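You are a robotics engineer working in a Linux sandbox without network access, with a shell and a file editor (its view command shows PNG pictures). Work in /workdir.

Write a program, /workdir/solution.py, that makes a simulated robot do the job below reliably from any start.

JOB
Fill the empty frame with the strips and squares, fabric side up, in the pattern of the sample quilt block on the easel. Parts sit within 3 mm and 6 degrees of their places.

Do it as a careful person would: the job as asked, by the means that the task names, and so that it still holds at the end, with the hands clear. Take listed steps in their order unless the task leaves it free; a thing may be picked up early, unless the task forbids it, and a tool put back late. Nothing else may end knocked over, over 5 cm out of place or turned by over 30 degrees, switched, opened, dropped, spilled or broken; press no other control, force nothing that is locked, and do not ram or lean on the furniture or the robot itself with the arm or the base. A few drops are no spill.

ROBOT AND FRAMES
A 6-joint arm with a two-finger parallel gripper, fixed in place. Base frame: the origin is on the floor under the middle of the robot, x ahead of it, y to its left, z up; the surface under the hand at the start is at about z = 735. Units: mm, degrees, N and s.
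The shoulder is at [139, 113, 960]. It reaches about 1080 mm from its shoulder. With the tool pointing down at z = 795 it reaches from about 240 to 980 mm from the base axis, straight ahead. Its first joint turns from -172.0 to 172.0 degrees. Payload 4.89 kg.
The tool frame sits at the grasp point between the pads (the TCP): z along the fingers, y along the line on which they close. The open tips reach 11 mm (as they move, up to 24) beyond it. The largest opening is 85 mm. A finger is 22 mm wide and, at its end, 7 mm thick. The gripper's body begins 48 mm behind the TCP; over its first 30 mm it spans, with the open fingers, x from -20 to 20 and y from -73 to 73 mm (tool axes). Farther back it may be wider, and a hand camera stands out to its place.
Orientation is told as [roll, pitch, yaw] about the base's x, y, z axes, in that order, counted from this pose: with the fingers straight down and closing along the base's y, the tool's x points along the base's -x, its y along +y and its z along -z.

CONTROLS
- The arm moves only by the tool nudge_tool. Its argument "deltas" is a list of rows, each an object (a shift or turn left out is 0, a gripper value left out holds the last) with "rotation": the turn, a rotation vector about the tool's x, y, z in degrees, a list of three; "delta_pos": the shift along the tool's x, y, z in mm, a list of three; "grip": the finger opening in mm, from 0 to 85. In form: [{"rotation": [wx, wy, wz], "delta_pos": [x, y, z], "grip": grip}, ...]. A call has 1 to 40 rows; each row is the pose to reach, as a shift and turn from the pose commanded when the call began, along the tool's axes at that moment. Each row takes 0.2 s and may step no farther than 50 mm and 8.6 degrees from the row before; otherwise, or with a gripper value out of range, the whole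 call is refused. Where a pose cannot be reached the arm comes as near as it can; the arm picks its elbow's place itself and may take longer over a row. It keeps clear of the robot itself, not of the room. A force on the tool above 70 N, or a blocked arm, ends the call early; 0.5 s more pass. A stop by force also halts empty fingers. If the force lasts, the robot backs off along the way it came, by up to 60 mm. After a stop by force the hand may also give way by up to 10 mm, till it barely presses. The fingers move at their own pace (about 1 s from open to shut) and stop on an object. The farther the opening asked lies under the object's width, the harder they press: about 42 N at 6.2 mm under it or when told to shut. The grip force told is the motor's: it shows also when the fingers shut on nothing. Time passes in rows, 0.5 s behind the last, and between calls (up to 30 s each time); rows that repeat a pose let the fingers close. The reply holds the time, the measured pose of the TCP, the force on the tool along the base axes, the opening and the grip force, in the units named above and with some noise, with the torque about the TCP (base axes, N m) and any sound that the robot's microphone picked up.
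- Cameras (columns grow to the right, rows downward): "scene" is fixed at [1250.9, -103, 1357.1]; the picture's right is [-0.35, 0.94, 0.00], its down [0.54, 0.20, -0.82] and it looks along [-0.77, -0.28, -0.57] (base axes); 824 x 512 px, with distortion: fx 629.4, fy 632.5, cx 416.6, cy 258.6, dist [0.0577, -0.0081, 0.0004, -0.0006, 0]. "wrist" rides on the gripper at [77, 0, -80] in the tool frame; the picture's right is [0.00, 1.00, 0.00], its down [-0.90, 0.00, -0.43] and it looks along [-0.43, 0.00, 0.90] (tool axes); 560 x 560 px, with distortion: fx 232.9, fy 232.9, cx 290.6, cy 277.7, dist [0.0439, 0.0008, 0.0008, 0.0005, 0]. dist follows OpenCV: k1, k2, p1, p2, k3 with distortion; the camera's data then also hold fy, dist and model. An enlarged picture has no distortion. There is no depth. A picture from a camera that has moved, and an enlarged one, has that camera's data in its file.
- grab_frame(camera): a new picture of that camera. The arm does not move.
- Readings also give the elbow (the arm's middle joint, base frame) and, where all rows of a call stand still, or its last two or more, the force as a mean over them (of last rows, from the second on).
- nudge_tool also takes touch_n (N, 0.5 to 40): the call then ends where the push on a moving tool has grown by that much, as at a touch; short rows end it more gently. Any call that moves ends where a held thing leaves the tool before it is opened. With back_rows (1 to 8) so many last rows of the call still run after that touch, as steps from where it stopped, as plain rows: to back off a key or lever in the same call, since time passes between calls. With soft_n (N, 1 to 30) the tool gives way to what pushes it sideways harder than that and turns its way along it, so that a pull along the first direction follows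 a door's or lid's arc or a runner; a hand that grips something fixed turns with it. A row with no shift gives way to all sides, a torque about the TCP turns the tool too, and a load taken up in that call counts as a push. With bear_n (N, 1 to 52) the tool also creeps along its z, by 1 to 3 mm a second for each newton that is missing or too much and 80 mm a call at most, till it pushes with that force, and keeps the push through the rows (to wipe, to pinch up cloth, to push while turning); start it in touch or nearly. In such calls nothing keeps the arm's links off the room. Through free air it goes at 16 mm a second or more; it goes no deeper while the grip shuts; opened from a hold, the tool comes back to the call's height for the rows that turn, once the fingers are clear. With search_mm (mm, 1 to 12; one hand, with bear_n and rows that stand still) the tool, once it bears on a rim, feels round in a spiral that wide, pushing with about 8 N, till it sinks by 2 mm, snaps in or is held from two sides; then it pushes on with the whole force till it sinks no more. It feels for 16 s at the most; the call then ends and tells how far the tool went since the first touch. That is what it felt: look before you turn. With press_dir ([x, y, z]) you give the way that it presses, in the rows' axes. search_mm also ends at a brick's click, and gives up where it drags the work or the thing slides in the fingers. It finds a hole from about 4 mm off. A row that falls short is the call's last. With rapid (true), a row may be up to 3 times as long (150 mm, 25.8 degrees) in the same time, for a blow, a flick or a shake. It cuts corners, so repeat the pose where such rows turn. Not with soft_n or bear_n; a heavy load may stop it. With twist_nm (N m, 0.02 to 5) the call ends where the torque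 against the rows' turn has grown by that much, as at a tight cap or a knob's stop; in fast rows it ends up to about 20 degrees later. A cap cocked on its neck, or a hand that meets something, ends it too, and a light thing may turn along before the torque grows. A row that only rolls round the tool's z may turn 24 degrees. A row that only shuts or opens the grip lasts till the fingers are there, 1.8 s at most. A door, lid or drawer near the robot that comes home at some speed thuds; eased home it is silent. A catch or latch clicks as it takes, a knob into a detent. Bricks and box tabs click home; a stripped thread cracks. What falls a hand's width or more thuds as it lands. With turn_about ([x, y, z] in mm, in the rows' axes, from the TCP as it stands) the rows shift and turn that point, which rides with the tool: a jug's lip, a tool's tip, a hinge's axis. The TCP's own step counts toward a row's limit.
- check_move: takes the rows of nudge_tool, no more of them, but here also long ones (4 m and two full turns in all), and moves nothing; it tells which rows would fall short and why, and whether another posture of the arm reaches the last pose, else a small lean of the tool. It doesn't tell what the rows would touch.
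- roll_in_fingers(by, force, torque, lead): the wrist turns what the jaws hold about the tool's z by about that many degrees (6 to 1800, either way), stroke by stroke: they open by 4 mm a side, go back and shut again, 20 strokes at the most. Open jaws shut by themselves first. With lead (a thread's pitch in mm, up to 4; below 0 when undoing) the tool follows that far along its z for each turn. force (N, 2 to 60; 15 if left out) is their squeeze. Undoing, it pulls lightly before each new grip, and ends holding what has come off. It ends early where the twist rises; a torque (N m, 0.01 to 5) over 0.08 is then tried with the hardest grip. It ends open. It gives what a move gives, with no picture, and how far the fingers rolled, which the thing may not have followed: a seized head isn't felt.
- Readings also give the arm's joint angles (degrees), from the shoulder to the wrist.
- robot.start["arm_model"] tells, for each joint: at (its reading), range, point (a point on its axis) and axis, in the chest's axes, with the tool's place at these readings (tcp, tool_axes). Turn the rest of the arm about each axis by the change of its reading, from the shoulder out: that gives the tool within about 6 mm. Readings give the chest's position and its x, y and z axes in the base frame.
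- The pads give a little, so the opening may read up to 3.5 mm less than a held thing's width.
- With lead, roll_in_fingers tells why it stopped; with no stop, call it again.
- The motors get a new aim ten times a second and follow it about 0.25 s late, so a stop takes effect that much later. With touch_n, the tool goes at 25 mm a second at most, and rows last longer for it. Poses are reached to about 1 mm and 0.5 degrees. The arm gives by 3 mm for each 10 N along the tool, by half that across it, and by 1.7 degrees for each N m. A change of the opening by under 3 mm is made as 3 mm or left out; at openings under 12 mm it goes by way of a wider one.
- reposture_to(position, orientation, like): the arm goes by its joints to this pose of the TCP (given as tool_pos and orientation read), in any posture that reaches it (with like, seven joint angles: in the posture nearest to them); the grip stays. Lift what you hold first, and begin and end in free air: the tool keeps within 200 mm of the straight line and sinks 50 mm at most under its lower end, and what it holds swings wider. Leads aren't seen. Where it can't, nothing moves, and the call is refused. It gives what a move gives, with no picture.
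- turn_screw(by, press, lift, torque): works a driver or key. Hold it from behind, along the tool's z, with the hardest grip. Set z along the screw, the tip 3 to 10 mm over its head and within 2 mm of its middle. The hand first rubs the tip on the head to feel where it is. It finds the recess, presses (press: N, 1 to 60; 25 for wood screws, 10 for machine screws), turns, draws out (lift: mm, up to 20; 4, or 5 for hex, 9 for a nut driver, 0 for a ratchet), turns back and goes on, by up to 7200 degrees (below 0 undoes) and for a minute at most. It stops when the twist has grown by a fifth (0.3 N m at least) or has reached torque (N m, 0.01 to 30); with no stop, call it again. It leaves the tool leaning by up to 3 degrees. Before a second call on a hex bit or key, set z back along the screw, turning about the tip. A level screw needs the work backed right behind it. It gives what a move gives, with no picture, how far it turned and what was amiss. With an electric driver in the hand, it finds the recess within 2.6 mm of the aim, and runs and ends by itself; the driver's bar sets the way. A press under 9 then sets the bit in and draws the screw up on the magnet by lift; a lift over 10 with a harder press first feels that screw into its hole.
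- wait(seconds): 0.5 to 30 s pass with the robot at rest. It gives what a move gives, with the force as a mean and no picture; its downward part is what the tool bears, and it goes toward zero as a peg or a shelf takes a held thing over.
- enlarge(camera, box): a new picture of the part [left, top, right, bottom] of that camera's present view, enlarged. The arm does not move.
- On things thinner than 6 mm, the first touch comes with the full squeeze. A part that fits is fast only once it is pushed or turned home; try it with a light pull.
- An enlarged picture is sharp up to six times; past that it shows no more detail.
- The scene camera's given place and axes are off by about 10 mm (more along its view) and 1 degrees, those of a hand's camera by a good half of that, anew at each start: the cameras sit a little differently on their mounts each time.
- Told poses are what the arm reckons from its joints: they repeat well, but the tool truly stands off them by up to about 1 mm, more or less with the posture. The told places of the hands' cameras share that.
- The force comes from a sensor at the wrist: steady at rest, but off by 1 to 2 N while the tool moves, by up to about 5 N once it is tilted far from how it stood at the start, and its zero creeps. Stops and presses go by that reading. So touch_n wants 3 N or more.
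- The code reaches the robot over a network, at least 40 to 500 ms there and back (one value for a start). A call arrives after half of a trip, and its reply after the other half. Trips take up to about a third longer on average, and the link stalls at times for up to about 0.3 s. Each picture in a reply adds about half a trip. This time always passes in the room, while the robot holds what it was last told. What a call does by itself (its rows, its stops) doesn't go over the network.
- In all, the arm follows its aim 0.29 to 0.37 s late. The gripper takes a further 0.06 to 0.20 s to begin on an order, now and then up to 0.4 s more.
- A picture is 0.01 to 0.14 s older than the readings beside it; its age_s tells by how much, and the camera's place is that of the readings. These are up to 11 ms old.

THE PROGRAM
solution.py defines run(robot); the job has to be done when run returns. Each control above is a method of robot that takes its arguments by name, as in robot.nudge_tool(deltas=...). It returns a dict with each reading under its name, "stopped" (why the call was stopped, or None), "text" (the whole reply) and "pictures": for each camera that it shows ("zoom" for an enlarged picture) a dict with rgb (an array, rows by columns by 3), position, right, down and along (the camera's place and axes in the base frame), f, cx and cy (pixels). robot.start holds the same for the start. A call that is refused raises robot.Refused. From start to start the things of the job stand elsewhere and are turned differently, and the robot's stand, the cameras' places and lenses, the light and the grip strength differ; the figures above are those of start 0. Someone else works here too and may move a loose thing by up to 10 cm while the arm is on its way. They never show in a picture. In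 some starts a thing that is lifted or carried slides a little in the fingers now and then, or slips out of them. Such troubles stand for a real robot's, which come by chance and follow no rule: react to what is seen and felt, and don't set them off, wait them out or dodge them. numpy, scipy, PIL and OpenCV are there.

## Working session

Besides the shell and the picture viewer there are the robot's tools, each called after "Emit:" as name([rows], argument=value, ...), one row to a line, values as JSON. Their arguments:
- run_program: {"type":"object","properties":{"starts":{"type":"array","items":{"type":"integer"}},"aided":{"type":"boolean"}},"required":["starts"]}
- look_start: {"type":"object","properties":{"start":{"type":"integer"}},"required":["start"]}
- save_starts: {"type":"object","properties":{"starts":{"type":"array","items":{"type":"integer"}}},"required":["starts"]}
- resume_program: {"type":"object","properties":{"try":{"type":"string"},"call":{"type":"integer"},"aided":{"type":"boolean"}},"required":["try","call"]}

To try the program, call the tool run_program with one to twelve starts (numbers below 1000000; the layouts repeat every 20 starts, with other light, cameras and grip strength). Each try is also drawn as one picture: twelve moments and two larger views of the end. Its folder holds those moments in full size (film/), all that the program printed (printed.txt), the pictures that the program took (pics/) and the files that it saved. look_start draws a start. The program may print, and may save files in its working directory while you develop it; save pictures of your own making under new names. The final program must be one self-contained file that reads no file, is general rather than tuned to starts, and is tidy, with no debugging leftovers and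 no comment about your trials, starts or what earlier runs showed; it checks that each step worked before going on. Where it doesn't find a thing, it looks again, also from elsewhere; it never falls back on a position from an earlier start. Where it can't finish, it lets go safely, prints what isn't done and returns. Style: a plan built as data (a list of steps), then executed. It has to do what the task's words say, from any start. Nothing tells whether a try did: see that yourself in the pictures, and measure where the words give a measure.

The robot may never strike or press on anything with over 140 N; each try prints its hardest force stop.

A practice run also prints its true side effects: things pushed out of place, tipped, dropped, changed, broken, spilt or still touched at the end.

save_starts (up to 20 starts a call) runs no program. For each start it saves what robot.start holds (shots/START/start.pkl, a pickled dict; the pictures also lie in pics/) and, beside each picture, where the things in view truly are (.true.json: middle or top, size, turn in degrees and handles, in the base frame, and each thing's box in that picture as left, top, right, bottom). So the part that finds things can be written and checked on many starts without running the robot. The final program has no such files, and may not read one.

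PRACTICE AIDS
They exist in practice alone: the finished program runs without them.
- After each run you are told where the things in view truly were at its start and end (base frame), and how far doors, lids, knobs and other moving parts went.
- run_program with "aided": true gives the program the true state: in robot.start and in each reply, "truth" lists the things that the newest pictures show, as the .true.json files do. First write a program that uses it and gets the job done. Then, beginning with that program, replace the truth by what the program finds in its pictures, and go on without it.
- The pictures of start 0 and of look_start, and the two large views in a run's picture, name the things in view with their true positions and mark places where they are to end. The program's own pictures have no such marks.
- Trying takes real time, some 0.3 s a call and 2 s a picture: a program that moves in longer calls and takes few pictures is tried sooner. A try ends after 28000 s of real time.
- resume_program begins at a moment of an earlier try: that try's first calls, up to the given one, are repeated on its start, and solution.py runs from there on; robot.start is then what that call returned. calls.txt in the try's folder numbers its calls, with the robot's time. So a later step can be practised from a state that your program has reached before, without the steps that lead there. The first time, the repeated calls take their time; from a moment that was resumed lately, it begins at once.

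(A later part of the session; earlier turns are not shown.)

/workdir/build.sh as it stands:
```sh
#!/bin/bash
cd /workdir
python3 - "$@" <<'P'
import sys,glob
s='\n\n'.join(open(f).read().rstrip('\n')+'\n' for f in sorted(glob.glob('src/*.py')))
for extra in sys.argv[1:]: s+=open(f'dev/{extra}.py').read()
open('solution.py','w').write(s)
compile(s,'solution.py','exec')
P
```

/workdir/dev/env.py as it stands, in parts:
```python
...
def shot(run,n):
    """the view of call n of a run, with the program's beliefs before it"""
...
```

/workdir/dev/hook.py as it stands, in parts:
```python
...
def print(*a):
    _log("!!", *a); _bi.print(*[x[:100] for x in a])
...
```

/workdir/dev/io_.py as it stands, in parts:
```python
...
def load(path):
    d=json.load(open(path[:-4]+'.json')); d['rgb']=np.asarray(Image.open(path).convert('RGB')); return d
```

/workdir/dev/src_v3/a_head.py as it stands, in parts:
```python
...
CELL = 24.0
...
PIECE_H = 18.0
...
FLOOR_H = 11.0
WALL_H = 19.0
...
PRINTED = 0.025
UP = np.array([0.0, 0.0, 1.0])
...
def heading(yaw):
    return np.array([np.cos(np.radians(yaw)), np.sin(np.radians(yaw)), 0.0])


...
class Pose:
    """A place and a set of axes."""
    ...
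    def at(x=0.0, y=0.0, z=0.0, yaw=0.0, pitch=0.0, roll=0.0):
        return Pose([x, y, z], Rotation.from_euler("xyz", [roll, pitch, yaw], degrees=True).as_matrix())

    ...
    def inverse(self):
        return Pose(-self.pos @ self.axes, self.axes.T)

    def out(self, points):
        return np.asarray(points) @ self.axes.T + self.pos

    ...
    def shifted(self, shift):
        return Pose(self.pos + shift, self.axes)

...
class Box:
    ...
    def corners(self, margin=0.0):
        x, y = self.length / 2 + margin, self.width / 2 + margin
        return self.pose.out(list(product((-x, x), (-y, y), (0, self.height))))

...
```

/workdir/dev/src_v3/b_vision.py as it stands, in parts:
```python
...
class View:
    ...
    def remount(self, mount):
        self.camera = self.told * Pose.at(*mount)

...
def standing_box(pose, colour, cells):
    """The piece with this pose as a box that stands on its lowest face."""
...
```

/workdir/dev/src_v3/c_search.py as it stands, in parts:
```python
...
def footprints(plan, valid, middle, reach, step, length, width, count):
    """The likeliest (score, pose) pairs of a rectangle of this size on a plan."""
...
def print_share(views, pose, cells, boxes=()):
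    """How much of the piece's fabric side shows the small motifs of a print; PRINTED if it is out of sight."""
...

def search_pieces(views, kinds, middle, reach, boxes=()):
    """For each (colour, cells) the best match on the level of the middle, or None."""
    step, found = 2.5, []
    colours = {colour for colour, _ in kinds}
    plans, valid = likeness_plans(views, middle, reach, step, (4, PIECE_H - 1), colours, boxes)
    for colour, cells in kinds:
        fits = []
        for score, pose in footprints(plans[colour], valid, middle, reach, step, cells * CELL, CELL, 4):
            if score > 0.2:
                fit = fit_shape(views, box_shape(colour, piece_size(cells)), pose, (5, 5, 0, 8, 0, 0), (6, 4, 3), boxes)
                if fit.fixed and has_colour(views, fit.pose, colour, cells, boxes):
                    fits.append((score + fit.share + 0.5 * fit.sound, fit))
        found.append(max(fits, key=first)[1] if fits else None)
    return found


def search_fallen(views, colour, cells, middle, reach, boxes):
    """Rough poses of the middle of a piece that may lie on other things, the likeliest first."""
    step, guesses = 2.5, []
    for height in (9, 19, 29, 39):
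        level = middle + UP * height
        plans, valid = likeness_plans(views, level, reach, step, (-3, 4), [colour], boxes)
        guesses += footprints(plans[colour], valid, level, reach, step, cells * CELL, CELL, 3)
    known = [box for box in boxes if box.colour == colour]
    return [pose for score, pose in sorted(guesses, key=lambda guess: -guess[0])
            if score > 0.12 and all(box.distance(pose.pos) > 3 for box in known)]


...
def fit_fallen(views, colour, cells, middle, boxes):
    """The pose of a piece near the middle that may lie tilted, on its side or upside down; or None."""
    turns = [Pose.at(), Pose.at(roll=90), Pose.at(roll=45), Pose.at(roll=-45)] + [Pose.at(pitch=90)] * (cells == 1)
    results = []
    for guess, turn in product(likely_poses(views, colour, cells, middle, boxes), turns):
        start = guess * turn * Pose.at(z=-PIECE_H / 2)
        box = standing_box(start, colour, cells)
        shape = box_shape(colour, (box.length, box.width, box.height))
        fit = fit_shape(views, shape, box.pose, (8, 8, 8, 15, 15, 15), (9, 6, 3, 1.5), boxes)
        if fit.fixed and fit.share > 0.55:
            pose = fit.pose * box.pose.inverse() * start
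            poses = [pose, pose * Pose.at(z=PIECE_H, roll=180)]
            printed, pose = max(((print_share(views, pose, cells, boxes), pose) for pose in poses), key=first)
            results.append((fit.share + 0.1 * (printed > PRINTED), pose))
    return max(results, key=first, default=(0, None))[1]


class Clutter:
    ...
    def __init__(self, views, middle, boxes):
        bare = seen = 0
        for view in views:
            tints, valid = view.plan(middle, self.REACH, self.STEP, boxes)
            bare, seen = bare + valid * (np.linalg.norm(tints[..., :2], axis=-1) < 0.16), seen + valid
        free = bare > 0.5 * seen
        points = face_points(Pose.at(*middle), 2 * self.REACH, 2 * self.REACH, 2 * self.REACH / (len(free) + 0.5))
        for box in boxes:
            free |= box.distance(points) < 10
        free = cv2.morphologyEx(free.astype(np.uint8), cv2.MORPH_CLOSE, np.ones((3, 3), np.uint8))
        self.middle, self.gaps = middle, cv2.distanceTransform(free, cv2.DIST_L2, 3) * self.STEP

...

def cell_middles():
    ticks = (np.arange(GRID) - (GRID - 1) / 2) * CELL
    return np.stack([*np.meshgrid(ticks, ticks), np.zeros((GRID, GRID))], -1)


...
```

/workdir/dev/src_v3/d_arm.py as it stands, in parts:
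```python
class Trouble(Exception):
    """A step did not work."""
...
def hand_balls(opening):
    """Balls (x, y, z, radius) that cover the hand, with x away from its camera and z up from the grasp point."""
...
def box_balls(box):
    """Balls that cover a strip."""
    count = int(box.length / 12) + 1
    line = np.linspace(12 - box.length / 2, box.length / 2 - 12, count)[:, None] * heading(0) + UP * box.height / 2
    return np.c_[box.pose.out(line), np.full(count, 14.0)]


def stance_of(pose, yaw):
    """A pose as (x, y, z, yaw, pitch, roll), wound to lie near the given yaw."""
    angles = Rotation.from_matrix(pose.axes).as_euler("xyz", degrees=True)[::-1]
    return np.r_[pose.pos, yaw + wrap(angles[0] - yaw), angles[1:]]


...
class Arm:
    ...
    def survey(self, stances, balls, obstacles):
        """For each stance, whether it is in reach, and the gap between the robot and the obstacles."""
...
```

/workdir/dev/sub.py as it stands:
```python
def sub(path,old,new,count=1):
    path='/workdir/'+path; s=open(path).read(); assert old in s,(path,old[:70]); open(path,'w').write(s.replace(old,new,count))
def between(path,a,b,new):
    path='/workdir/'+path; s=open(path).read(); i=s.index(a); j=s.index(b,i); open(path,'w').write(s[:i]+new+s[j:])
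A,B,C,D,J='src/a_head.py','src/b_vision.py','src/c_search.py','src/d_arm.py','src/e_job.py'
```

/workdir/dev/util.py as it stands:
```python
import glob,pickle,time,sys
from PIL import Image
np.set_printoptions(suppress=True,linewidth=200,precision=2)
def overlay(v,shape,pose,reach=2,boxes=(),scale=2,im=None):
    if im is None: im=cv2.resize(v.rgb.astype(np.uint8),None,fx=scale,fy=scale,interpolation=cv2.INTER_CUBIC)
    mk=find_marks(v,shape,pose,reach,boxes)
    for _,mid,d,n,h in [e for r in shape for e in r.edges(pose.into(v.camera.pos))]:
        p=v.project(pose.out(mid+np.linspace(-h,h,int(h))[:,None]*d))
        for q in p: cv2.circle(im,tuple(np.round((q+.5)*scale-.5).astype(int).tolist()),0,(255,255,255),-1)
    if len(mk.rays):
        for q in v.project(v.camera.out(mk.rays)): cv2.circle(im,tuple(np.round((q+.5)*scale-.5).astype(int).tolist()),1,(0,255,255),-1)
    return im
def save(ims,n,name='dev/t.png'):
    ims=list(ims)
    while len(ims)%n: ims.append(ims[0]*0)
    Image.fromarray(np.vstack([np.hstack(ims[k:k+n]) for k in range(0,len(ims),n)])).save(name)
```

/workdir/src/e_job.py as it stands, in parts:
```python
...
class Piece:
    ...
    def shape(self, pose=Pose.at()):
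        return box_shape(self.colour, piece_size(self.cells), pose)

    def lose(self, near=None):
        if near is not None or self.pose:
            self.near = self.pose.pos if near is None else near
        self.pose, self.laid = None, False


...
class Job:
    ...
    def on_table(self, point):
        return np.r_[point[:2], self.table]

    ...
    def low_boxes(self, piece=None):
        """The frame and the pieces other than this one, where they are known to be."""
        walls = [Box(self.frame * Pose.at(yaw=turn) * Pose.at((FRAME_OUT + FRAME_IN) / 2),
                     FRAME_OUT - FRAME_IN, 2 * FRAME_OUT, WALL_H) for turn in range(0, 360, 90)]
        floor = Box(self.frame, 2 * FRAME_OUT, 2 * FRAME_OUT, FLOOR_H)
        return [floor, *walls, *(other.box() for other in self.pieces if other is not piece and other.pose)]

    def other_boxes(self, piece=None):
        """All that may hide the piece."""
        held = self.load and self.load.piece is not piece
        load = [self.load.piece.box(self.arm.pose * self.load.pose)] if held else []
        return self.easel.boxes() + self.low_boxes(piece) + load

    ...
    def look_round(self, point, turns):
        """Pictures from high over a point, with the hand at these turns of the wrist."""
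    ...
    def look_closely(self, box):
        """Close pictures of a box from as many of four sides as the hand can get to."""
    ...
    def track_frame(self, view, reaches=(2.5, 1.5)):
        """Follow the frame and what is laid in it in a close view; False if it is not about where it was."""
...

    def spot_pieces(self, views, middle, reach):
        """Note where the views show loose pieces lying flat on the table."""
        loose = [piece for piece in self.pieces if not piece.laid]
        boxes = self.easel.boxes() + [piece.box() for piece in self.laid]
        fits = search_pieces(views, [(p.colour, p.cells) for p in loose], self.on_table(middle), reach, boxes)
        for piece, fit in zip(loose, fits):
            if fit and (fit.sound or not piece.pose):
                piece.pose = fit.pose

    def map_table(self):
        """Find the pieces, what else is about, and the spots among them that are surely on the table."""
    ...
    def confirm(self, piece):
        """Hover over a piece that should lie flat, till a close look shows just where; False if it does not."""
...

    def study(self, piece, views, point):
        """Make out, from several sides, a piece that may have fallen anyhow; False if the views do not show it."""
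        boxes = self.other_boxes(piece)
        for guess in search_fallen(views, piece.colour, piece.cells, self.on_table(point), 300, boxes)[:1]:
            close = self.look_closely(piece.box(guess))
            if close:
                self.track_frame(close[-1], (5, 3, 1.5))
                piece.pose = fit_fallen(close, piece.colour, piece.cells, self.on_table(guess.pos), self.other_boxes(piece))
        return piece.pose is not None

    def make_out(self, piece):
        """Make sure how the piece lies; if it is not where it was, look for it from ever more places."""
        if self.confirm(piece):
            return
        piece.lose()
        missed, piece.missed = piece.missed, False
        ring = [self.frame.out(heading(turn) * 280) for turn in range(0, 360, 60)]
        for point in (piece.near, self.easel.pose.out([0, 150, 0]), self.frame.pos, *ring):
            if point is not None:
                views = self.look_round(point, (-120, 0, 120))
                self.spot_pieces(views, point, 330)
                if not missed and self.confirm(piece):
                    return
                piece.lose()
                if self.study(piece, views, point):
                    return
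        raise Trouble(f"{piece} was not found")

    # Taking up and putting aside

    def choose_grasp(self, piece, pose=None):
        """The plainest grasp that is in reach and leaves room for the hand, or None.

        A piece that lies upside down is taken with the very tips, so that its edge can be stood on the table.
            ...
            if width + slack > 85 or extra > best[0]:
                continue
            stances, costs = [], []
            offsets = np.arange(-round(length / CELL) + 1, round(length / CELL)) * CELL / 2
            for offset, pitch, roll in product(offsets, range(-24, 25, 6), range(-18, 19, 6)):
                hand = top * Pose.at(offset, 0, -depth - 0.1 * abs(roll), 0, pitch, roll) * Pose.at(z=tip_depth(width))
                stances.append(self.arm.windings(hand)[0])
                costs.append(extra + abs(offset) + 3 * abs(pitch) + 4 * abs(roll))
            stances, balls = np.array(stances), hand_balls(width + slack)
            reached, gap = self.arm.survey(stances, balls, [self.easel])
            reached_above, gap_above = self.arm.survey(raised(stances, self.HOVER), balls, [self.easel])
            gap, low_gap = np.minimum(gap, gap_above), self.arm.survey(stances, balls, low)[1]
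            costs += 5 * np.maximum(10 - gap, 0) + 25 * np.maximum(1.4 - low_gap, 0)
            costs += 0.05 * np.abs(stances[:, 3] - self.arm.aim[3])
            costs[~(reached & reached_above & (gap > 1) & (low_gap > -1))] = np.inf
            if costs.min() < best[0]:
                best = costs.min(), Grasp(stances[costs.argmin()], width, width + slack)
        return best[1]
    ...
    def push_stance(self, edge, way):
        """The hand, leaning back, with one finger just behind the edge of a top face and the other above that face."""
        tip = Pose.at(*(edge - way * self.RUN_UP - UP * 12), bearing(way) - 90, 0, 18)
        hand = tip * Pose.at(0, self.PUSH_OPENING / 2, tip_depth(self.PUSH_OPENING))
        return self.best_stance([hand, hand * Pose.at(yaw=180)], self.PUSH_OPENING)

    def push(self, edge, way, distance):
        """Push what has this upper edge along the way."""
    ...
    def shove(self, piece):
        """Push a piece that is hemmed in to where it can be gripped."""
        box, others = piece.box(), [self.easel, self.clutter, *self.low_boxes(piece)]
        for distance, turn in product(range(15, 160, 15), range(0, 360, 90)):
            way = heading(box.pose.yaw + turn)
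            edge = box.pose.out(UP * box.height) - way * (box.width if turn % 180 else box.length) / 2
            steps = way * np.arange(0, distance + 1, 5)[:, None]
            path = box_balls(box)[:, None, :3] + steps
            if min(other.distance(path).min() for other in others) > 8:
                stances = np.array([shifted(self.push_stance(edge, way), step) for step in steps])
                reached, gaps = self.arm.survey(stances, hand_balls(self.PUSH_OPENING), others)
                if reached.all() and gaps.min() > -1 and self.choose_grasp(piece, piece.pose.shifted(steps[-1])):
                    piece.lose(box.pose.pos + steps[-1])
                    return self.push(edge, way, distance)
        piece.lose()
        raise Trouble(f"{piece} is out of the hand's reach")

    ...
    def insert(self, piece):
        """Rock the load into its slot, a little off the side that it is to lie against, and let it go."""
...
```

```bash
cd /workdir && cat >> dev/env.py <<'P'
class FakeRobot:
    def __init__(s,start): s.start=start
def rebuild(run,n):
    """a Job as it stood at picture n"""
    import re
    M=pickle.load(open(f'{run}/meta.pkl','rb')); st=int(run.split('start')[-1])%20
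    start=pickle.load(open(f'shots/{st}/start.pkl','rb'))
    j=Job(FakeRobot(start)); 
    first_=[m['n'] for m in M if m['easel'] is None]; k=[m['n'] for m in M if m['easel'] is not None][0]
    _,m0=shot(run,k); vs=[shot(run,i)[0] for i in first_[:-5]]
    for v in vs: v.remount(m0['mount']); v.tint[:2]=m0['tint']
    j.views,j.table,j.tint,j.mount,j.frame,j.easel,j.pieces=vs,m0['table'],m0['tint'],m0['mount'],m0['frame'],m0['easel'],m0['pieces']
    j.map_table()
    _,m=shot(run,n); j.frame,j.pieces=m['frame'],m['pieces']; j.arm.aim=stance_of(m['hand'],0); j.truth=m['truth']
    return j
P
python3 - <<'P'
import sys; sys.path.insert(0,'dev')
from sub import *
sub(J,'''            stances, balls = np.array(stances), hand_balls(width + slack)
''','''            stances, balls = np.array(stances), np.r_[hand_balls(width + slack), hand_balls(width)]
''')
P
cat > dev/t13.py <<'P'
exec(open('dev/env.py').read())
run='runs/020_start54'
j=rebuild(run,260); p=[p for p in j.pieces if p.colour=='orange'][0]
print(j.arm.base, j.truth['orange strip'])
img=np.clip(j.clutter.gaps*4,0,255).astype(np.uint8); img=cv2.cvtColor(img,cv2.COLOR_GRAY2RGB); img[j.clutter.gaps==0]=(120,0,0)
for s in j.spots:
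    x,y=((s-j.clutter.middle)[:2]+600)/5; img[int(y),int(x)]=(0,200,0)
cv2.imwrite('dev/t.png',cv2.resize(img[::-1,:,::-1],None,fx=3,fy=3,interpolation=cv2.INTER_NEAREST))
j.push=lambda e,w,d: print('push',e,w,d)
for pose in (Pose.at(664,84,735,135),Pose.at(665.76,86.12,733.35,135.33,0,-14.9)):
    p.pose=pose; print(j.choose_grasp(p))
    t=time.time()
    try: j.shove(p)
    except Trouble as e: print(e)
    print(time.time()-t)
P
python3 dev/t13.py
```

```text
[ 60.2   0.  960.1] {'name': 'orange strip', 'centre': [665.0, 85.0, 744.0], 'size': [96.0, 24.0, 18.0], 'yaw': -45.0, 'tilt': 0, 'foot_top_z': [735.0, 753.0]}
None
the orange strip of 4 cells is out of the hand's reach
0.24062395095825195
None
the orange strip of 4 cells is out of the hand's reach
0.2374114990234375
```

View /workdir/dev/t.png

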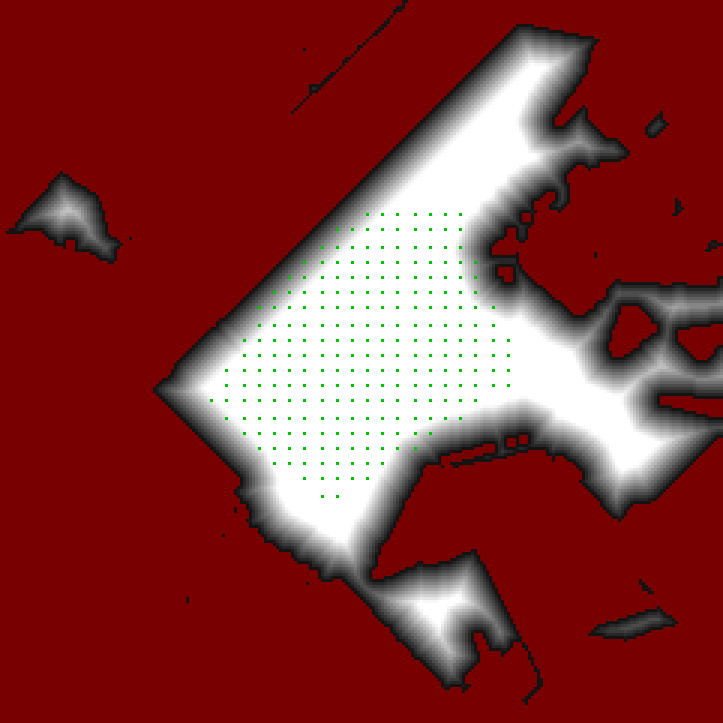

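```bash
cd /workdir && cat > dev/t14.py <<'P'
exec(open('dev/env.py').read())
run='runs/020_start54'
self=j=rebuild(run,260); piece=p=[p for p in j.pieces if p.colour=='orange'][0]
p.pose=Pose.at(665,85,735,135)
box, others = piece.box(), [self.easel, self.clutter, *self.low_boxes(piece)]
for distance, turn in product(range(15, 160, 30), range(0, 360, 90)):
    way = heading(box.pose.yaw + turn)
    edge = box.pose.out(UP * box.height) - way * (box.width if turn % 180 else box.length) / 2
    steps = way * np.arange(0, distance + 1, 5)[:, None]
    path = box_balls(box)[:, None, :3] + steps
    stances = np.array([shifted(self.push_stance(edge, way), step) for step in steps])
    g=[self.arm.survey(stances, hand_balls(self.PUSH_OPENING), [o])[1].min() for o in others]
    print(distance,turn,round(min(other.distance(path).min() for other in others),1),round(min(g),1),np.argmin(g),bool(self.choose_grasp(piece, piece.pose.shifted(steps[-1]))))
P
python3 dev/t14.py
```

```text
15 0 10.3 -1.3 5 False
15 90 -4.7 -8.6 9 False
15 180 10.2 -0.8 2 False
15 270 10.3 -10.9 9 True
45 0 10.3 -1.3 5 True
45 90 -4.7 -9.8 5 False
45 180 10.1 -1.0 2 False
45 270 10.3 -10.9 9 True
75 0 10.3 -1.3 5 True
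75 90 -4.7 -11.3 9 True
75 180 10.0 -1.1 2 False
75 270 10.3 -10.9 9 True
105 0 10.3 -1.3 5 True
105 90 -4.7 -11.3 9 True
105 180 10.0 -1.3 2 True
105 270 10.3 -10.9 9 True
135 0 10.3 -1.3 5 True
135 90 -4.7 -11.3 9 False
135 180 0.5 -1.4 2 True
135 270 10.3 -10.9 9 True
```

```bash
cd /workdir && python3 - <<'P'
import sys; sys.path.insert(0,'dev')
from sub import *
sub(C,'''def search_pieces(views, kinds, middle, reach, boxes=()):
    """For each (colour, cells) the best match on the level of the middle, or None."""''','''def search_pieces(views, kinds, middle, reach, boxes, allowed):
    """For each (colour, cells) the best match at an allowed point on the level of the middle, or None."""''')
sub(C,'''            if score > 0.2:
''','''            if score > 0.2 and allowed(pose.pos):
''')
sub(C,'''        guesses += footprints(plans[colour], valid, level, reach, step, cells * CELL, CELL, 3)
    known = [box for box in boxes if box.colour == colour]
    return [pose for score, pose in sorted(guesses, key=lambda guess: -guess[0])
            if score > 0.12 and all(box.distance(pose.pos) > 3 for box in known)]
''','''        guesses += footprints(plans[colour], valid, level, reach, step, cells * CELL, CELL, 6)
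    known = [box for box in boxes if box.colour == colour]
    guesses.sort(key=lambda guess: np.linalg.norm(guess[1].pos - middle) / 1500 - guess[0])
    return [pose for score, pose in guesses if score > 0.08 and all(box.distance(pose.pos) > 3 for box in known)]
''')
between(C,'''        self.middle, self.gaps = middle''','''def cell_middles''','''        self.middle = middle
        self.gaps, self.depths = (cv2.distanceTransform(mask, cv2.DIST_L2, 3) * self.STEP for mask in (free, 1 - free))

    def index(self, points):
        index = np.round(((points - self.middle)[..., :2] + self.REACH) / self.STEP)
        index = np.clip(index, 0, len(self.gaps) - 1).astype(int)
        return index[..., 1], index[..., 0]

    def distance(self, points):
        return np.maximum(self.gaps[self.index(points)], points[..., 2] - self.middle[2] - self.HEIGHT)

    def depth(self, point):
        """How far the point lies from bare table."""
        return self.depths[self.index(point)]


''')
sub(J,'''    def spot_pieces(self, views, middle, reach):''','''    def may_lie_at(self, point):
        """Whether a piece may be at the point: on or by bare table, or among the spots."""
        return (self.clutter is None or self.clutter.depth(point) < 20
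                or np.linalg.norm(self.spots - self.on_table(point), axis=1).min() < 40)

    def spot_pieces(self, views, middle, reach):''')
sub(J,'''        fits = search_pieces(views, [(p.colour, p.cells) for p in loose], self.on_table(middle), reach, boxes)
''','''        kinds = [(piece.colour, piece.cells) for piece in loose]
        fits = search_pieces(views, kinds, self.on_table(middle), reach, boxes, self.may_lie_at)
''')
between(J,'''    def study(self, piece, views, point):''','''    def make_out(''','''    def study(self, piece, guess):
        """Make out, from several sides, a piece that may have fallen anyhow; False if it is not about there."""
        views = self.look_closely(piece.box(guess))
        if views:
            self.track_frame(views[-1], (5, 3, 1.5))
            piece.pose = fit_fallen(views, piece.colour, piece.cells, self.on_table(guess.pos), self.other_boxes(piece))
        return piece.pose is not None

''')
between(J,'''        ring = [self.frame.out(heading''','''        raise Trouble(f"{piece} was not found")''','''        ring = [self.frame.out(heading(turn) * 280) for turn in range(0, 360, 60)]
        for point in (piece.near, self.easel.pose.out([0, 150, 0]), self.frame.pos, *ring):
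            if point is None or not self.may_lie_at(point):
                continue
            views = self.look_round(point, (-120, 0, 120))
            self.spot_pieces(views, point, 330)
            guesses = [piece.pose] if piece.pose else []
            if not missed and self.confirm(piece):
                return
            piece.lose()
            fallen = search_fallen(views, piece.colour, piece.cells, self.on_table(point), 300, self.other_boxes(piece))
            for guess in fallen:
                if self.may_lie_at(guess.pos) and all(np.linalg.norm(guess.pos - g.pos) > 50 for g in guesses):
                    guesses.append(guess)
            if any(self.study(piece, guess) for guess in guesses[:2]):
                return
''')
between(J,'''        for distance, turn in product(range(15, 160, 15)''','''        piece.lose()
        raise Trouble(f"{piece} is out of the hand's reach")''','''        for distance, turn, aside in product(range(20, 170, 10), range(0, 360, 90), (0, 4, -4)):
            way, half = heading(box.pose.yaw + turn), (box.width if turn % 180 else box.length) / 2
            edge = box.pose.out(UP * box.height) - way * half + np.cross(UP, way) * aside
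            steps = way * np.arange(0, distance + 1, 5)[:, None]
            path = box_balls(box)[:, None, :3] + steps
            if min(other.distance(path).min() for other in others) > 8:
                stances = shifted(self.push_stance(edge, way), steps)
                reached, gaps = self.arm.survey(stances, hand_balls(self.PUSH_OPENING), others)
                if reached.all() and gaps.min() > 0 and self.choose_grasp(piece, piece.pose.shifted(steps[-3])):
                    piece.lose(box.pose.pos + steps[-1])
                    return self.push(edge, way, distance)
''')
P
python3 dev/t13.py
cat > dev/t15.py <<'P'
exec(open('dev/env.py').read())
run='runs/020_start54'
j=rebuild(run,260); p=[p for p in j.pieces if p.colour=='orange'][0]; p.pose=None
for ns,pt in (((181,183,185),(668,89)),((209,211,213),(612,5))):
    vs=[shot(run,n)[0] for n in ns]
    print([(g.pos.round(),bool(j.may_lie_at(g.pos))) for g in search_fallen(vs,'orange',4,j.on_table(pt),300,j.other_boxes(p))[:4]])
vs=[shot(run,n)[0] for n in (254,256,258,260)]
_f=fit_shape
def fit_shape(*a):
    f=_f(*a); print(stance_of(f.pose,0).round(1),round(f.share,2),f.hits,f.sought); return f
print(stance_of(fit_fallen(vs,'orange',4,j.on_table((665,85)),j.other_boxes(p)),0))
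fit_shape(vs,p.shape(),Pose.at(665,85,735,135),(8,8,0,15,0,0),(6,3,1.5),j.other_boxes(p))
P
python3 dev/t15.py
```

```text
[ 60.2   0.  960.1] {'name': 'orange strip', 'centre': [665.0, 85.0, 744.0], 'size': [96.0, 24.0, 18.0], 'yaw': -45.0, 'tilt': 0, 'foot_top_z': [735.0, 753.0]}
None
push [700.77  52.89 753.  ] [-0.71  0.71  0.  ] 40
4.008820533752441
None
the orange strip of 4 cells is out of the hand's reach
0.3161468505859375
[(array([664.,  85., 764.]), True), (array([664.,  85., 774.]), True), (array([666.,  87., 744.]), True), (array([666.,  87., 754.]), True)]
[(array([663.,  81., 774.]), True), (array([666.,  85., 764.]), True), (array([664.,  87., 744.]), True), (array([ 329., -160.,  744.]), False)]
[661.9  82.6 736.4 135.2  -0.3  35.1] 0.68 [ 13   0  14 121] [ 30   0  27 160]
[659.7  80.1 733.6 135.2  -0.2  46. ] 0.71 [ 19   0  16 115] [ 26   0  24 160]
[665.   85.3 729.2 135.3  -0.3  -1.1] 0.73 [ 17  50  22 128] [ 30  80  27 160]
[665.7  86.1 733.3 135.3   0.  -14.6] 0.75 [ 18   0  18 123] [ 27   0  26 160]
[662.2  82.7 736.  135.3  -0.   33.2] 0.58 [ 13   0  15 122] [ 30  40  27 160]
[665.   85.3 729.2 135.3  -0.3  -1.1] 0.73 [ 17  50  22 127] [ 30  80  27 160]
[665.   85.3 729.2 135.3  -0.3  -1.1] 0.72 [ 17  51  20 127] [ 30  80  27 160]
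[665.6  86.  733.3 135.3   0.  -13.8] 0.74 [ 16   0  18 123] [ 27   0  26 160]
[669.1  89.9 736.6 135.4   0.1 -25.9] 0.64 [ 11 120  15  74] [ 32 120  32 160]
[665.7  86.  733.3 135.3   0.  -14.2] 0.74 [ 16   0  19 122] [ 27   0  26 160]
[665.   85.3 729.2 135.3  -0.3  -1.1] 0.72 [ 16  51  20 128] [ 30  80  27 160]
[663.4  83.8 734.4 135.4   0.1  18.7] 0.73 [ 18  46  18 136] [ 30  80  28 160]
[665.   85.3 729.2 135.3  -0.2  -1.2] 0.72 [ 17  51  19 127] [ 30  80  27 160]
[665.7  86.1 733.3 135.3  -0.  -14.8] 0.75 [ 18   0  18 123] [ 27   0  26 160]
[664.9  85.3 729.2 135.3  -0.2  -1. ] 0.73 [ 18  51  22 127] [ 30  80  27 160]
[662.9  83.1 732.7 135.1  -0.3  18.1] 0.61 [ 15  52  13 100] [ 29  80  27 160]
[665.   85.3 729.2 135.3  -0.2  -1.2] 0.72 [ 17  51  20 127] [ 30  80  27 160]
[665.7  86.2 733.3 135.3  -0.  -15. ] 0.74 [ 18   0  18 121] [ 27   0  26 160]
[665.   85.3 729.2 135.3  -0.2  -1.1] 0.72 [ 16  50  20 128] [ 30  80  27 160]
[663.4  83.8 734.3 135.4   0.1  18.7] 0.74 [ 19  47  18 138] [ 30  80  28 160]
[665.69  86.08 733.33 135.34   0.02 -14.56]
[664.7  85.3 735.  135.3   0.    0. ] 0.87 [ 22   0  25 143] [ 30   0  29 160]
```

```bash
cd /workdir && python3 - <<'P'
import sys; sys.path.insert(0,'dev')
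from sub import *
between(C,'''        fit = fit_shape(views, shape, box.pose, (8, 8, 8, 15, 15, 15)''','''    return max(results, key=first, default''','''        free = fit_shape(views, shape, box.pose, (8, 8, 8, 15, 15, 15), (9, 6, 3, 1.5), boxes)
        flat = Pose.at(*free.pose.pos[:2], middle[2], free.pose.yaw)
        for fit in (free, fit_shape(views, shape, flat, (8, 8, 0, 15, 0, 0), (6, 3, 1.5), boxes)):
            pose = fit.pose * box.pose.inverse() * start
            sunk = middle[2] - standing_box(pose, colour, cells).corners()[:, 2].min()
            if fit.fixed and fit.share > 0.55 and sunk < 4:
                poses = [pose, pose * Pose.at(z=PIECE_H, roll=180)]
                printed, pose = max(((print_share(views, pose, cells, boxes), pose) for pose in poses), key=first)
                results.append((fit.share + 0.1 * (printed > PRINTED) + 0.03 * (fit is not free), pose))
''')
P
python3 dev/t12.py 014 015 017 018 019 020
```

```text
014_start21 48 pink 6 err [-0.3 -0.1 -0.6] tilt 5 5 z 760.0 9s 
015_start23 119 purple 5 err [-0.3  0.5 -0.5] tilt 90 90 z 747.0 8s 
015_start25 133 green 4 err [-0.3 -0.2 -0.1] tilt 9 9 z 770.0 7s 
018_start48 74 yellow 5 err [-0.9 -0.5  0.2] tilt 10 10 z 765.0 9s 
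018_start48 122 purple 5 err [-1.5 -0.4 -0.3] tilt 1 0 z 773.0 9s 
018_start48 349 yellow 2 err [-1.2 -1.1 -0.1] tilt 180 180 z 744.0 6s 
018_start49 73 yellow 5 err [-0.9  0.3 -1.3] tilt 10 10 z 766.0 8s 
018_start49 320 yellow 2 err [-1.5 -0.  -1.1] tilt 180 180 z 744.0 6s 
018_start50 101 yellow 5 err [ 0.3 -0.2 -0.2] tilt 180 180 z 744.0 9s 
018_start52 71 yellow 5 err [-1.4  0.2 -1.2] tilt 11 11 z 766.0 9s 
018_start52 141 purple 5 err [-0.6  0.1 -1.3] tilt 4 4 z 759.0 10s 
018_start52 380 yellow 2 err [-1.   1.1 -1.6] tilt 40 41 z 759.0 7s 
018_start52 476 red 1 err [-1.   0.9 -1. ] tilt 90 90 z 747.0 8s 
018_start52 543 white 1 err [-1.1 -0.4 -0.6] tilt 43 44 z 752.0 9s 
019_start50 77 yellow 5 err [-0.  -0.3 -0.3] tilt 180 180 z 744.0 10s 
019_start50 104 yellow 5 err [-0.  -1.1 -0.3] tilt 90 90 z 747.0 8s 
020_start48 152 green 4 err [-1.1  0.3 -0.1] tilt 90 90 z 747.0 7s 
020_start48 221 orange 4 err [-1.5 -0.5 -2.2] tilt 22 0 z 773.0 8s BAD
020_start48 350 teal 2 err [-1.2 -0.8 -0.1] tilt 1 0 z 773.0 5s 
020_start48 403 yellow 2 err [-1.4 -1.4 -0.6] tilt 50 50 z 761.0 6s 
020_start48 450 red 1 err [-1.1 -0.6 -0. ] tilt 0 0 z 773.0 6s 
020_start49 50 pink 6 err [-1.4  0.5 -0.9] tilt 3 3 z 759.0 9s 
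020_start49 100 yellow 5 err [-1.4  0.6 -1.6] tilt 16 17 z 761.0 8s 
020_start49 149 purple 5 err [-1.  -0.3 -0.7] tilt 11 11 z 766.0 9s 
020_start49 251 orange 4 err [-0.6  0.1 -0.6] tilt 12 13 z 765.0 8s 
020_start49 298 pink 3 err [-0.6  0.3 -1.2] tilt 1 0 z 773.0 7s 
020_start49 448 white 1 err [-0.6 -0.4  0.2] tilt 20 0 z 773.0 9s BAD
020_start52 96 purple 5 err [-1.   0.7 -0.4] tilt 13 13 z 767.0 8s 
020_start52 158 green 4 err [-0.8  0.1 -1. ] tilt 0 0 z 744.0 8s 
020_start52 264 orange 4 err [-1.3  0.4 -0.5] tilt 91 90 z 747.0 7s 
020_start52 381 teal 2 err [-1.3  0.8 -0.9] tilt 44 44 z 759.0 6s 
020_start52 432 yellow 2 err [-0.4  0.1 -0.6] tilt 90 90 z 747.0 6s 
020_start53 50 pink 6 err [ 0.4 -0.3 -0.7] tilt 4 4 z 760.0 8s 
020_start53 124 purple 5 err [-0.1  0.5 -0.9] tilt 1 0 z 773.0 9s 
020_start53 175 green 4 err [-0.1 -0.1 -0.8] tilt 90 90 z 747.0 7s 
020_start53 246 orange 4 err [-0.1 -0.  -0.8] tilt 90 90 z 747.0 7s 
020_start53 320 pink 3 err [ 0.9  0.2 -1. ] tilt 32 32 z 762.0 6s 
020_start53 394 teal 2 err [-0.3 -0.2 -0.8] tilt 0 0 z 773.0 6s 
020_start53 442 yellow 2 err [-0.3  0.  -0.8] tilt 1 0 z 773.0 6s 
020_start54 254 orange 4 err [-0.3  0.3 -0.1] tilt 0 0 z 744.0 6s 
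```

```bash
cd /workdir && python3 - <<'P'
import sys; sys.path.insert(0,'dev')
from sub import *
sub(C,'''        flat = Pose.at(*free.pose.pos[:2], middle[2], free.pose.yaw)
''','''        flat = Pose.at(*free.pose.pos[:2], levels[np.abs(levels - free.pose.pos[2]).argmin()], free.pose.yaw)
''')
sub(C,'''    results = []
    for guess, turn in product(likely_poses''','''    levels, results = middle[2] + np.array([0, FLOOR_H, WALL_H, FLOOR_H + PIECE_H]), []
    for guess, turn in product(likely_poses''')
P
python3 dev/t12.py 014 015 017 018 019 020 | awk '{print $1,$2,$3,$4,$(NF-6),$(NF-5),$(NF-4),$(NF-3),$(NF-2),$(NF-1),$NF}' | column -c 200; ./build.sh hook drop
```

```text
bash: column: command not found
```

```bash
cd /workdir && python3 dev/t12.py 014 015 017 018 019 020 > dev/t12.out; grep -c . dev/t12.out; grep -E 'BAD|NONE' dev/t12.out; grep -E '020_start48 221|020_start49 448|tilt [0-9] ' dev/t12.out
```

```text
40
014_start21 48 pink 6 err [-0.3 -0.1 -0.6] tilt 5 5 z 760.0 9s 
015_start25 133 green 4 err [-0.3 -0.2 -0.1] tilt 9 9 z 770.0 8s 
018_start48 122 purple 5 err [-1.4 -0.4 -0.1] tilt 0 0 z 773.0 9s 
018_start52 141 purple 5 err [-0.6  0.1 -1.3] tilt 4 4 z 759.0 11s 
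020_start48 221 orange 4 err [-1.1 -0.6 -0.1] tilt 0 0 z 773.0 9s 
020_start48 350 teal 2 err [-1.2 -0.7 -0.1] tilt 0 0 z 773.0 6s 
020_start48 450 red 1 err [-1.  -0.6 -0.1] tilt 0 0 z 773.0 8s 
020_start49 50 pink 6 err [-1.4  0.5 -0.9] tilt 3 3 z 759.0 11s 
020_start49 298 pink 3 err [-0.7  0.3 -1.1] tilt 0 0 z 773.0 8s 
020_start49 448 white 1 err [-1.2 -0.2 -1.1] tilt 0 0 z 773.0 11s 
020_start52 158 green 4 err [-0.8  0.1 -1. ] tilt 0 0 z 744.0 9s 
020_start53 50 pink 6 err [ 0.4 -0.3 -0.7] tilt 4 4 z 760.0 10s 
020_start53 124 purple 5 err [-0.1  0.4 -0.8] tilt 0 0 z 773.0 11s 
020_start53 394 teal 2 err [-0.3 -0.2 -0.8] tilt 0 0 z 773.0 7s 
020_start53 442 yellow 2 err [-0.3 -0.  -0.8] tilt 0 0 z 773.0 7s 
020_start54 254 orange 4 err [-0.3  0.3 -0.1] tilt 0 0 z 744.0 8s 
```

Emit:
run_program(starts=[54,52,55,56,57,58], aided=true)

```text
start 54: the program ran to its end; ended at 1018 s after 507 calls; force stops 0; side effects: none; picture: runs/021_start54/film.png
truly, at the start (base frame, mm): empty frame middle [612.0, 4.0, 744.0], turned -135.0 degrees; red square middle [555.0, -221.0, 744.0], turned -176.0 degrees; white square middle [863.0, -15.0, 744.0], turned 39.0 degrees; yellow short strip middle [763.0, -49.0, 744.0], turned -172.0 degrees; teal short strip middle [589.0, 228.0, 744.0], turned -5.0 degrees; blue short strip middle [761.0, 42.0, 744.0], turned 129.0 degrees; pink short strip middle [817.0, 100.0, 744.0], turned 96.0 degrees; orange strip middle [665.0, 218.0, 744.0], turned -130.0 degrees; green strip middle [679.0, -128.0, 744.0], turned -167.0 degrees; purple long strip middle [487.0, 86.0, 744.0], turned -169.0 degrees; yellow long strip middle [412.0, -33.0, 744.0], turned -146.0 degrees; pink long strip middle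 [726.0, 208.0, 744.0], turned -132.0 degrees; quilt block sample middle [831.0, -210.0, 830.0], turned -165.0 degrees
truly, at the end (base frame, mm): empty frame middle [612.0, 4.0, 744.0], turned -135.0 degrees; red square middle [611.0, 21.0, 755.0], turned -135.0 degrees; white square middle [628.0, 4.0, 755.0], turned 45.0 degrees; yellow short strip middle [603.0, -5.0, 755.0], turned 135.0 degrees; teal short strip middle [586.0, 30.0, 755.0], turned 45.0 degrees; blue short strip middle [629.0, 38.0, 755.0], turned 135.0 degrees; pink short strip middle [646.0, -14.0, 755.0], turned 45.0 degrees; orange strip middle [586.0, -22.0, 755.0], turned -45.0 degrees; green strip middle [569.0, 47.0, 755.0], turned -135.0 degrees; purple long strip middle [646.0, 56.0, 755.0], turned 135.0 degrees; yellow long strip middle [663.0, -31.0, 755.0], turned -135.0 degrees; pink long strip middle [569.0, -39.0, 755.0], turned -45.0 degrees; quilt block sample middle [831.0, -210.0, 830.0], turned -165.0 degrees
lay the green strip of 4 cells: DROP 103 mm short
lay the orange strip of 4 cells: DROP 100 mm short
lay the pink strip of 3 cells: DROP 102 mm short
lay the yellow strip of 2 cells: DROP 92 mm short
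lay the red square: DROP 35 mm short
lay the white square: DROP 43 mm short
The block is laid.

start 52: the program ran to its end; ended at 1238 s after 600 calls; force stops 0; side effects: none; picture: runs/021_start52/film.png
truly, at the start (base frame, mm): empty frame middle [622.0, -1.0, 744.0], turned -135.0 degrees; red square middle [463.0, 29.0, 744.0], turned 6.0 degrees; white square middle [684.0, 320.0, 744.0], turned 168.0 degrees; yellow short strip middle [887.0, -47.0, 744.0], turned 3.0 degrees; teal short strip middle [481.0, -75.0, 744.0], turned 145.0 degrees; blue short strip middle [871.0, 95.0, 744.0], turned -18.0 degrees; pink short strip middle [599.0, -169.0, 744.0], turned 164.0 degrees; orange strip middle [558.0, 164.0, 744.0], turned -125.0 degrees; green strip middle [365.0, -79.0, 744.0], turned -75.0 degrees; purple long strip middle [620.0, -323.0, 744.0], turned -164.0 degrees; yellow long strip middle [471.0, -196.0, 744.0], turned 123.0 degrees; pink long strip middle [703.0, 182.0, 744.0], turned -160.0 degrees; quilt block sample middle [811.0, -216.0, 830.0], turned -151.0 degrees
truly, at the end (base frame, mm): empty frame middle [621.0, -1.0, 744.0], turned -136.0 degrees; red square middle [621.0, 16.0, 755.0], turned 44.0 degrees; white square middle [638.0, -1.0, 755.0], turned 134.0 degrees; yellow short strip middle [612.0, -10.0, 755.0], turned -46.0 degrees; teal short strip middle [596.0, 26.0, 755.0], turned -136.0 degrees; blue short strip middle [639.0, 33.0, 755.0], turned -46.0 degrees; pink short strip middle [655.0, -19.0, 755.0], turned -136.0 degrees; orange strip middle [595.0, -26.0, 755.0], turned -46.0 degrees; green strip middle [579.0, 43.0, 755.0], turned -136.0 degrees; purple long strip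 middle [656.0, 50.0, 755.0], turned -46.0 degrees; yellow long strip middle [672.0, -35.0, 755.0], turned 44.0 degrees; pink long strip middle [578.0, -44.0, 755.0], turned 134.0 degrees; quilt block sample middle [811.0, -216.0, 830.0], turned -151.0 degrees
lay the purple strip of 5 cells: DROP 60 mm short
lay the green strip of 4 cells: DROP 34 mm short
lay the orange strip of 4 cells: DROP 110 mm short
lay the teal strip of 2 cells: DROP 50 mm short
lay the yellow strip of 2 cells: DROP 97 mm short
lay the red square: DROP 49 mm short
The block is laid.

start 55: the program ran to its end; ended at 1262 s after 537 calls; force stops 0; side effects: none; picture: runs/021_start55/film.png
truly, at the start (base frame, mm): empty frame middle [409.0, -566.0, 744.0], turned -95.0 degrees; red square middle [196.0, -801.0, 744.0], turned -142.0 degrees; white square middle [552.0, -818.0, 744.0], turned -19.0 degrees; yellow short strip middle [559.0, -752.0, 744.0], turned -3.0 degrees; teal short strip middle [730.0, -539.0, 744.0], turned -25.0 degrees; blue short strip middle [444.0, -423.0, 744.0], turned -156.0 degrees; pink short strip middle [636.0, -705.0, 744.0], turned 145.0 degrees; orange strip middle [614.0, -480.0, 744.0], turned -88.0 degrees; green strip middle [327.0, -412.0, 744.0], turned -151.0 degrees; purple long strip middle [269.0, -798.0, 744.0], turned -75.0 degrees; yellow long strip middle [228.0, -635.0, 744.0], turned -64.0 degrees; pink long strip middle [594.0, -624.0, 744.0], turned -161.0 degrees; quilt block sample middle [423.0, -875.0, 830.0], turned -170.0 degrees
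truly, at the end (base frame, mm): empty frame middle [410.0, -566.0, 744.0], turned -95.0 degrees; red square middle [423.0, -555.0, 755.0], turned 175.0 degrees; white square middle [420.0, -580.0, 755.0], turned -6.0 degrees; yellow short strip middle [397.0, -565.0, 755.0], turned 85.0 degrees; teal short strip middle [414.0, -530.0, 755.0], turned -5.0 degrees; blue short strip middle [447.0, -558.0, 755.0], turned -95.0 degrees; pink short strip middle [418.0, -604.0, 755.0], turned 175.0 degrees; orange strip middle [373.0, -563.0, 755.0], turned -95.0 degrees; green strip middle [416.0, -506.0, 755.0], turned 175.0 degrees; purple long strip middle [471.0, -560.0, 755.0], turned -95.0 degrees; yellow long strip middle [416.0, -628.0, 755.0], turned -5.0 degrees; pink long strip middle [349.0, -560.0, 755.0], turned -95.0 degrees; quilt block sample middle [423.0, -875.0, 830.0], turned -170.0 degrees
lay the pink strip of 6 cells: DROP 24 mm short
lay the yellow strip of 5 cells: DROP 84 mm short
lay the yellow strip of 5 cells: the arm was stopped: stopped in row 5: the held thing left the tool
lay the yellow strip of 5 cells: the yellow strip of 5 cells was not gripped
lay the green strip of 4 cells: DROP 105 mm short
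lay the pink strip of 3 cells: DROP 6 mm short
lay the blue strip of 3 cells: DROP 2 mm short
lay the teal strip of 2 cells: DROP 105 mm short
The block is laid.

start 56: the program ran to its end; ended at 1350 s after 605 calls; force stops 0; side effects: none; picture: runs/021_start56/film.png
truly, at the start (base frame, mm): empty frame middle [404.0, -595.0, 744.0], turned -178.0 degrees; red square middle [345.0, -467.0, 744.0], turned 148.0 degrees; white square middle [475.0, -476.0, 744.0], turned -17.0 degrees; yellow short strip middle [266.0, -502.0, 744.0], turned 159.0 degrees; teal short strip middle [647.0, -474.0, 744.0], turned -101.0 degrees; blue short strip middle [505.0, -415.0, 744.0], turned 165.0 degrees; pink short strip middle [601.0, -640.0, 744.0], turned 19.0 degrees; orange strip middle [590.0, -846.0, 744.0], turned -36.0 degrees; green strip middle [471.0, -730.0, 744.0], turned -173.0 degrees; purple long strip middle [222.0, -750.0, 744.0], turned -125.0 degrees; yellow long strip middle [227.0, -613.0, 744.0], turned -129.0 degrees; pink long strip middle [733.0, -569.0, 744.0], turned 53.0 degrees
truly, at the end (base frame, mm): empty frame middle [403.0, -595.0, 744.0], turned -178.0 degrees; red square middle [414.0, -582.0, 755.0], turned -178.0 degrees; white square middle [415.0, -606.0, 755.0], turned 92.0 degrees; yellow short strip middle [390.0, -595.0, 755.0], turned -88.0 degrees; teal short strip middle [401.0, -558.0, 755.0], turned -178.0 degrees; blue short strip middle [439.0, -582.0, 755.0], turned -88.0 degrees; pink short strip middle [416.0, -631.0, 755.0], turned 2.0 degrees; orange strip middle [366.0, -595.0, 755.0], turned -88.0 degrees; green strip middle [401.0, -534.0, 755.0], turned -178.0 degrees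; purple long strip middle [463.0, -580.0, 755.0], turned -88.0 degrees; yellow long strip middle [416.0, -655.0, 755.0], turned -178.0 degrees; pink long strip middle [342.0, -597.0, 755.0], turned -88.0 degrees; quilt block sample middle [389.0, -869.0, 830.0], turned -157.0 degrees
lay the pink strip of 6 cells: DROP 22 mm short
lay the yellow strip of 5 cells: DROP 107 mm short
lay the green strip of 4 cells: DROP 107 mm short
lay the blue strip of 3 cells: DROP 79 mm short
lay the teal strip of 2 cells: DROP 8 mm short
lay the yellow strip of 2 cells: DROP 68 mm short
lay the white square: DROP 97 mm short
The block is laid.

start 57: the program ran to its end; ended at 1308 s after 526 calls; force stops 2, the hardest at 70 N; side effects: none; picture: runs/021_start57/film.png
truly, at the start (base frame, mm): empty frame middle [397.0, -468.0, 744.0], turned 169.0 degrees; red square middle [264.0, -553.0, 744.0], turned -28.0 degrees; white square middle [479.0, -310.0, 744.0], turned 125.0 degrees; yellow short strip middle [193.0, -776.0, 744.0], turned -86.0 degrees; teal short strip middle [542.0, -490.0, 744.0], turned -79.0 degrees; blue short strip middle [365.0, -309.0, 744.0], turned 148.0 degrees; pink short strip middle [621.0, -463.0, 744.0], turned -120.0 degrees; orange strip middle [611.0, -377.0, 744.0], turned -27.0 degrees; green strip middle [216.0, -328.0, 744.0], turned 179.0 degrees; purple long strip middle [276.0, -629.0, 744.0], turned -163.0 degrees; yellow long strip middle [205.0, -435.0, 744.0], turned 143.0 degrees; pink long strip middle [587.0, -635.0, 744.0], turned 103.0 degrees
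truly, at the end (base frame, mm): empty frame middle [394.0, -499.0, 744.0], turned 170.0 degrees; red square middle [264.0, -553.0, 744.0], turned -28.0 degrees; white square middle [479.0, -310.0, 744.0], turned 125.0 degrees; yellow short strip middle [193.0, -776.0, 744.0], turned -86.0 degrees; teal short strip middle [401.0, -463.0, 755.0], turned -10.0 degrees; blue short strip middle [432.0, -494.0, 755.0], turned 80.0 degrees; pink short strip middle [398.0, -537.0, 755.0], turned 170.0 degrees; orange strip middle [357.0, -493.0, 755.0], turned -100.0 degrees; green strip middle [404.0, -439.0, 755.0], turned 170.0 degrees; purple long strip middle [455.0, -498.0, 755.0], turned -100.0 degrees; yellow long strip middle [395.0, -560.0, 755.0], turned 170.0 degrees; pink long strip middle [334.0, -487.0, 755.0], turned 80.0 degrees; quilt block sample middle [312.0, -785.0, 830.0], turned -170.0 degrees; crank embosser middle [250.0, -1170.0, 802.0], turned -90.0 degrees; crank embosser folder flap middle [123.0, -1171.0, 780.0], turned to -0.0 degrees (shut 0.0, open 105.0); crank embosser platen middle [125.0, -1170.0, 770.0], slid to 0.0 (shut 0.0, open 250.0)
truly, parts that move: crank embosser folder flap turns from 0 (shut) to 105 (open) degrees: -0 at the start, -0 to -0 on the way, -0 at the end; crank embosser platen slides from 0 (shut) to 250 (open) mm: 0 at the start, 0 to 0 on the way, 0 at the end
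lay the green strip of 4 cells: DROP 43 mm short
lay the green strip of 4 cells: the arm was stopped: stopped in row 10: the held thing left the tool
lay the pink strip of 3 cells: DROP 95 mm short
lay the teal strip of 2 cells: DROP 86 mm short
lay the yellow strip of 2 cells: the arm was stopped: stopped in row 4: the force on the tool passed
lay the yellow strip of 2 cells: the arm was stopped: stopped in row 4: the force on the tool passed
lay the yellow strip of 2 cells: the fingers met something at the yellow strip of 2 cells
lay the yellow strip of 2 cells: the fingers met something at the yellow strip of 2 cells
lay the yellow strip of 2 cells: the fingers met something at the yellow strip of 2 cells
lay the yellow strip of 2 cells: the fingers met something at the yellow strip of 2 cells
lay the yellow strip of 2 cells: the fingers met something at the yellow strip of 2 cells
lay the yellow strip of 2 cells: the fingers met something at the yellow strip of 2 cells
Not done: lay the yellow strip of 2 cells; lay the red square; lay the white square; check the block

start 58: the program ran to its end; ended at 1264 s after 588 calls; force stops 0; side effects: none; picture: runs/021_start58/film.png
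truly, at the start (base frame, mm): empty frame middle [435.0, -480.0, 744.0], turned 180.0 degrees; red square middle [362.0, -335.0, 744.0], turned 41.0 degrees; white square middle [673.0, -369.0, 744.0], turned -109.0 degrees; yellow short strip middle [420.0, -298.0, 744.0], turned -68.0 degrees; teal short strip middle [679.0, -674.0, 744.0], turned -45.0 degrees; blue short strip middle [595.0, -683.0, 744.0], turned 167.0 degrees; pink short strip middle [603.0, -544.0, 744.0], turned -84.0 degrees; orange strip middle [580.0, -400.0, 744.0], turned -78.0 degrees; green strip middle [219.0, -380.0, 744.0], turned 115.0 degrees; purple long strip middle [334.0, -600.0, 744.0], turned -175.0 degrees; yellow long strip middle [236.0, -520.0, 744.0], turned 86.0 degrees; pink long strip middle [668.0, -478.0, 744.0], turned 179.0 degrees; battery tea light middle [830.0, -435.0, 753.0], turned -180.0 degrees
truly, at the end (base frame, mm): empty frame middle [436.0, -480.0, 744.0], turned 180.0 degrees; red square middle [448.0, -468.0, 755.0], turned 0.0 degrees; white square middle [448.0, -492.0, 755.0], turned -92.0 degrees; yellow short strip middle [423.0, -481.0, 755.0], turned -90.0 degrees; teal short strip middle [436.0, -444.0, 755.0], turned 0.0 degrees; blue short strip middle [473.0, -468.0, 755.0], turned 90.0 degrees; pink short strip middle [448.0, -517.0, 755.0], turned 180.0 degrees; orange strip middle [399.0, -481.0, 755.0], turned -90.0 degrees; green strip middle [436.0, -420.0, 755.0], turned 0.0 degrees; purple long strip middle [497.0, -469.0, 755.0], turned -90.0 degrees; yellow long strip middle [448.0, -541.0, 755.0], turned 0.0 degrees; pink long strip middle [375.0, -481.0, 755.0], turned -90.0 degrees; quilt block sample middle [430.0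, -747.0, 830.0], turned -164.0 degrees
lay the pink strip of 6 cells: DROP 60 mm short
lay the yellow strip of 5 cells: DROP 83 mm short
lay the purple strip of 5 cells: DROP 4 mm short
lay the green strip of 4 cells: DROP 92 mm short
lay the pink strip of 3 cells: DROP 63 mm short
lay the blue strip of 3 cells: DROP 88 mm short
lay the red square: DROP 7 mm short
lay the white square: DROP 96 mm short
The block is laid.
```

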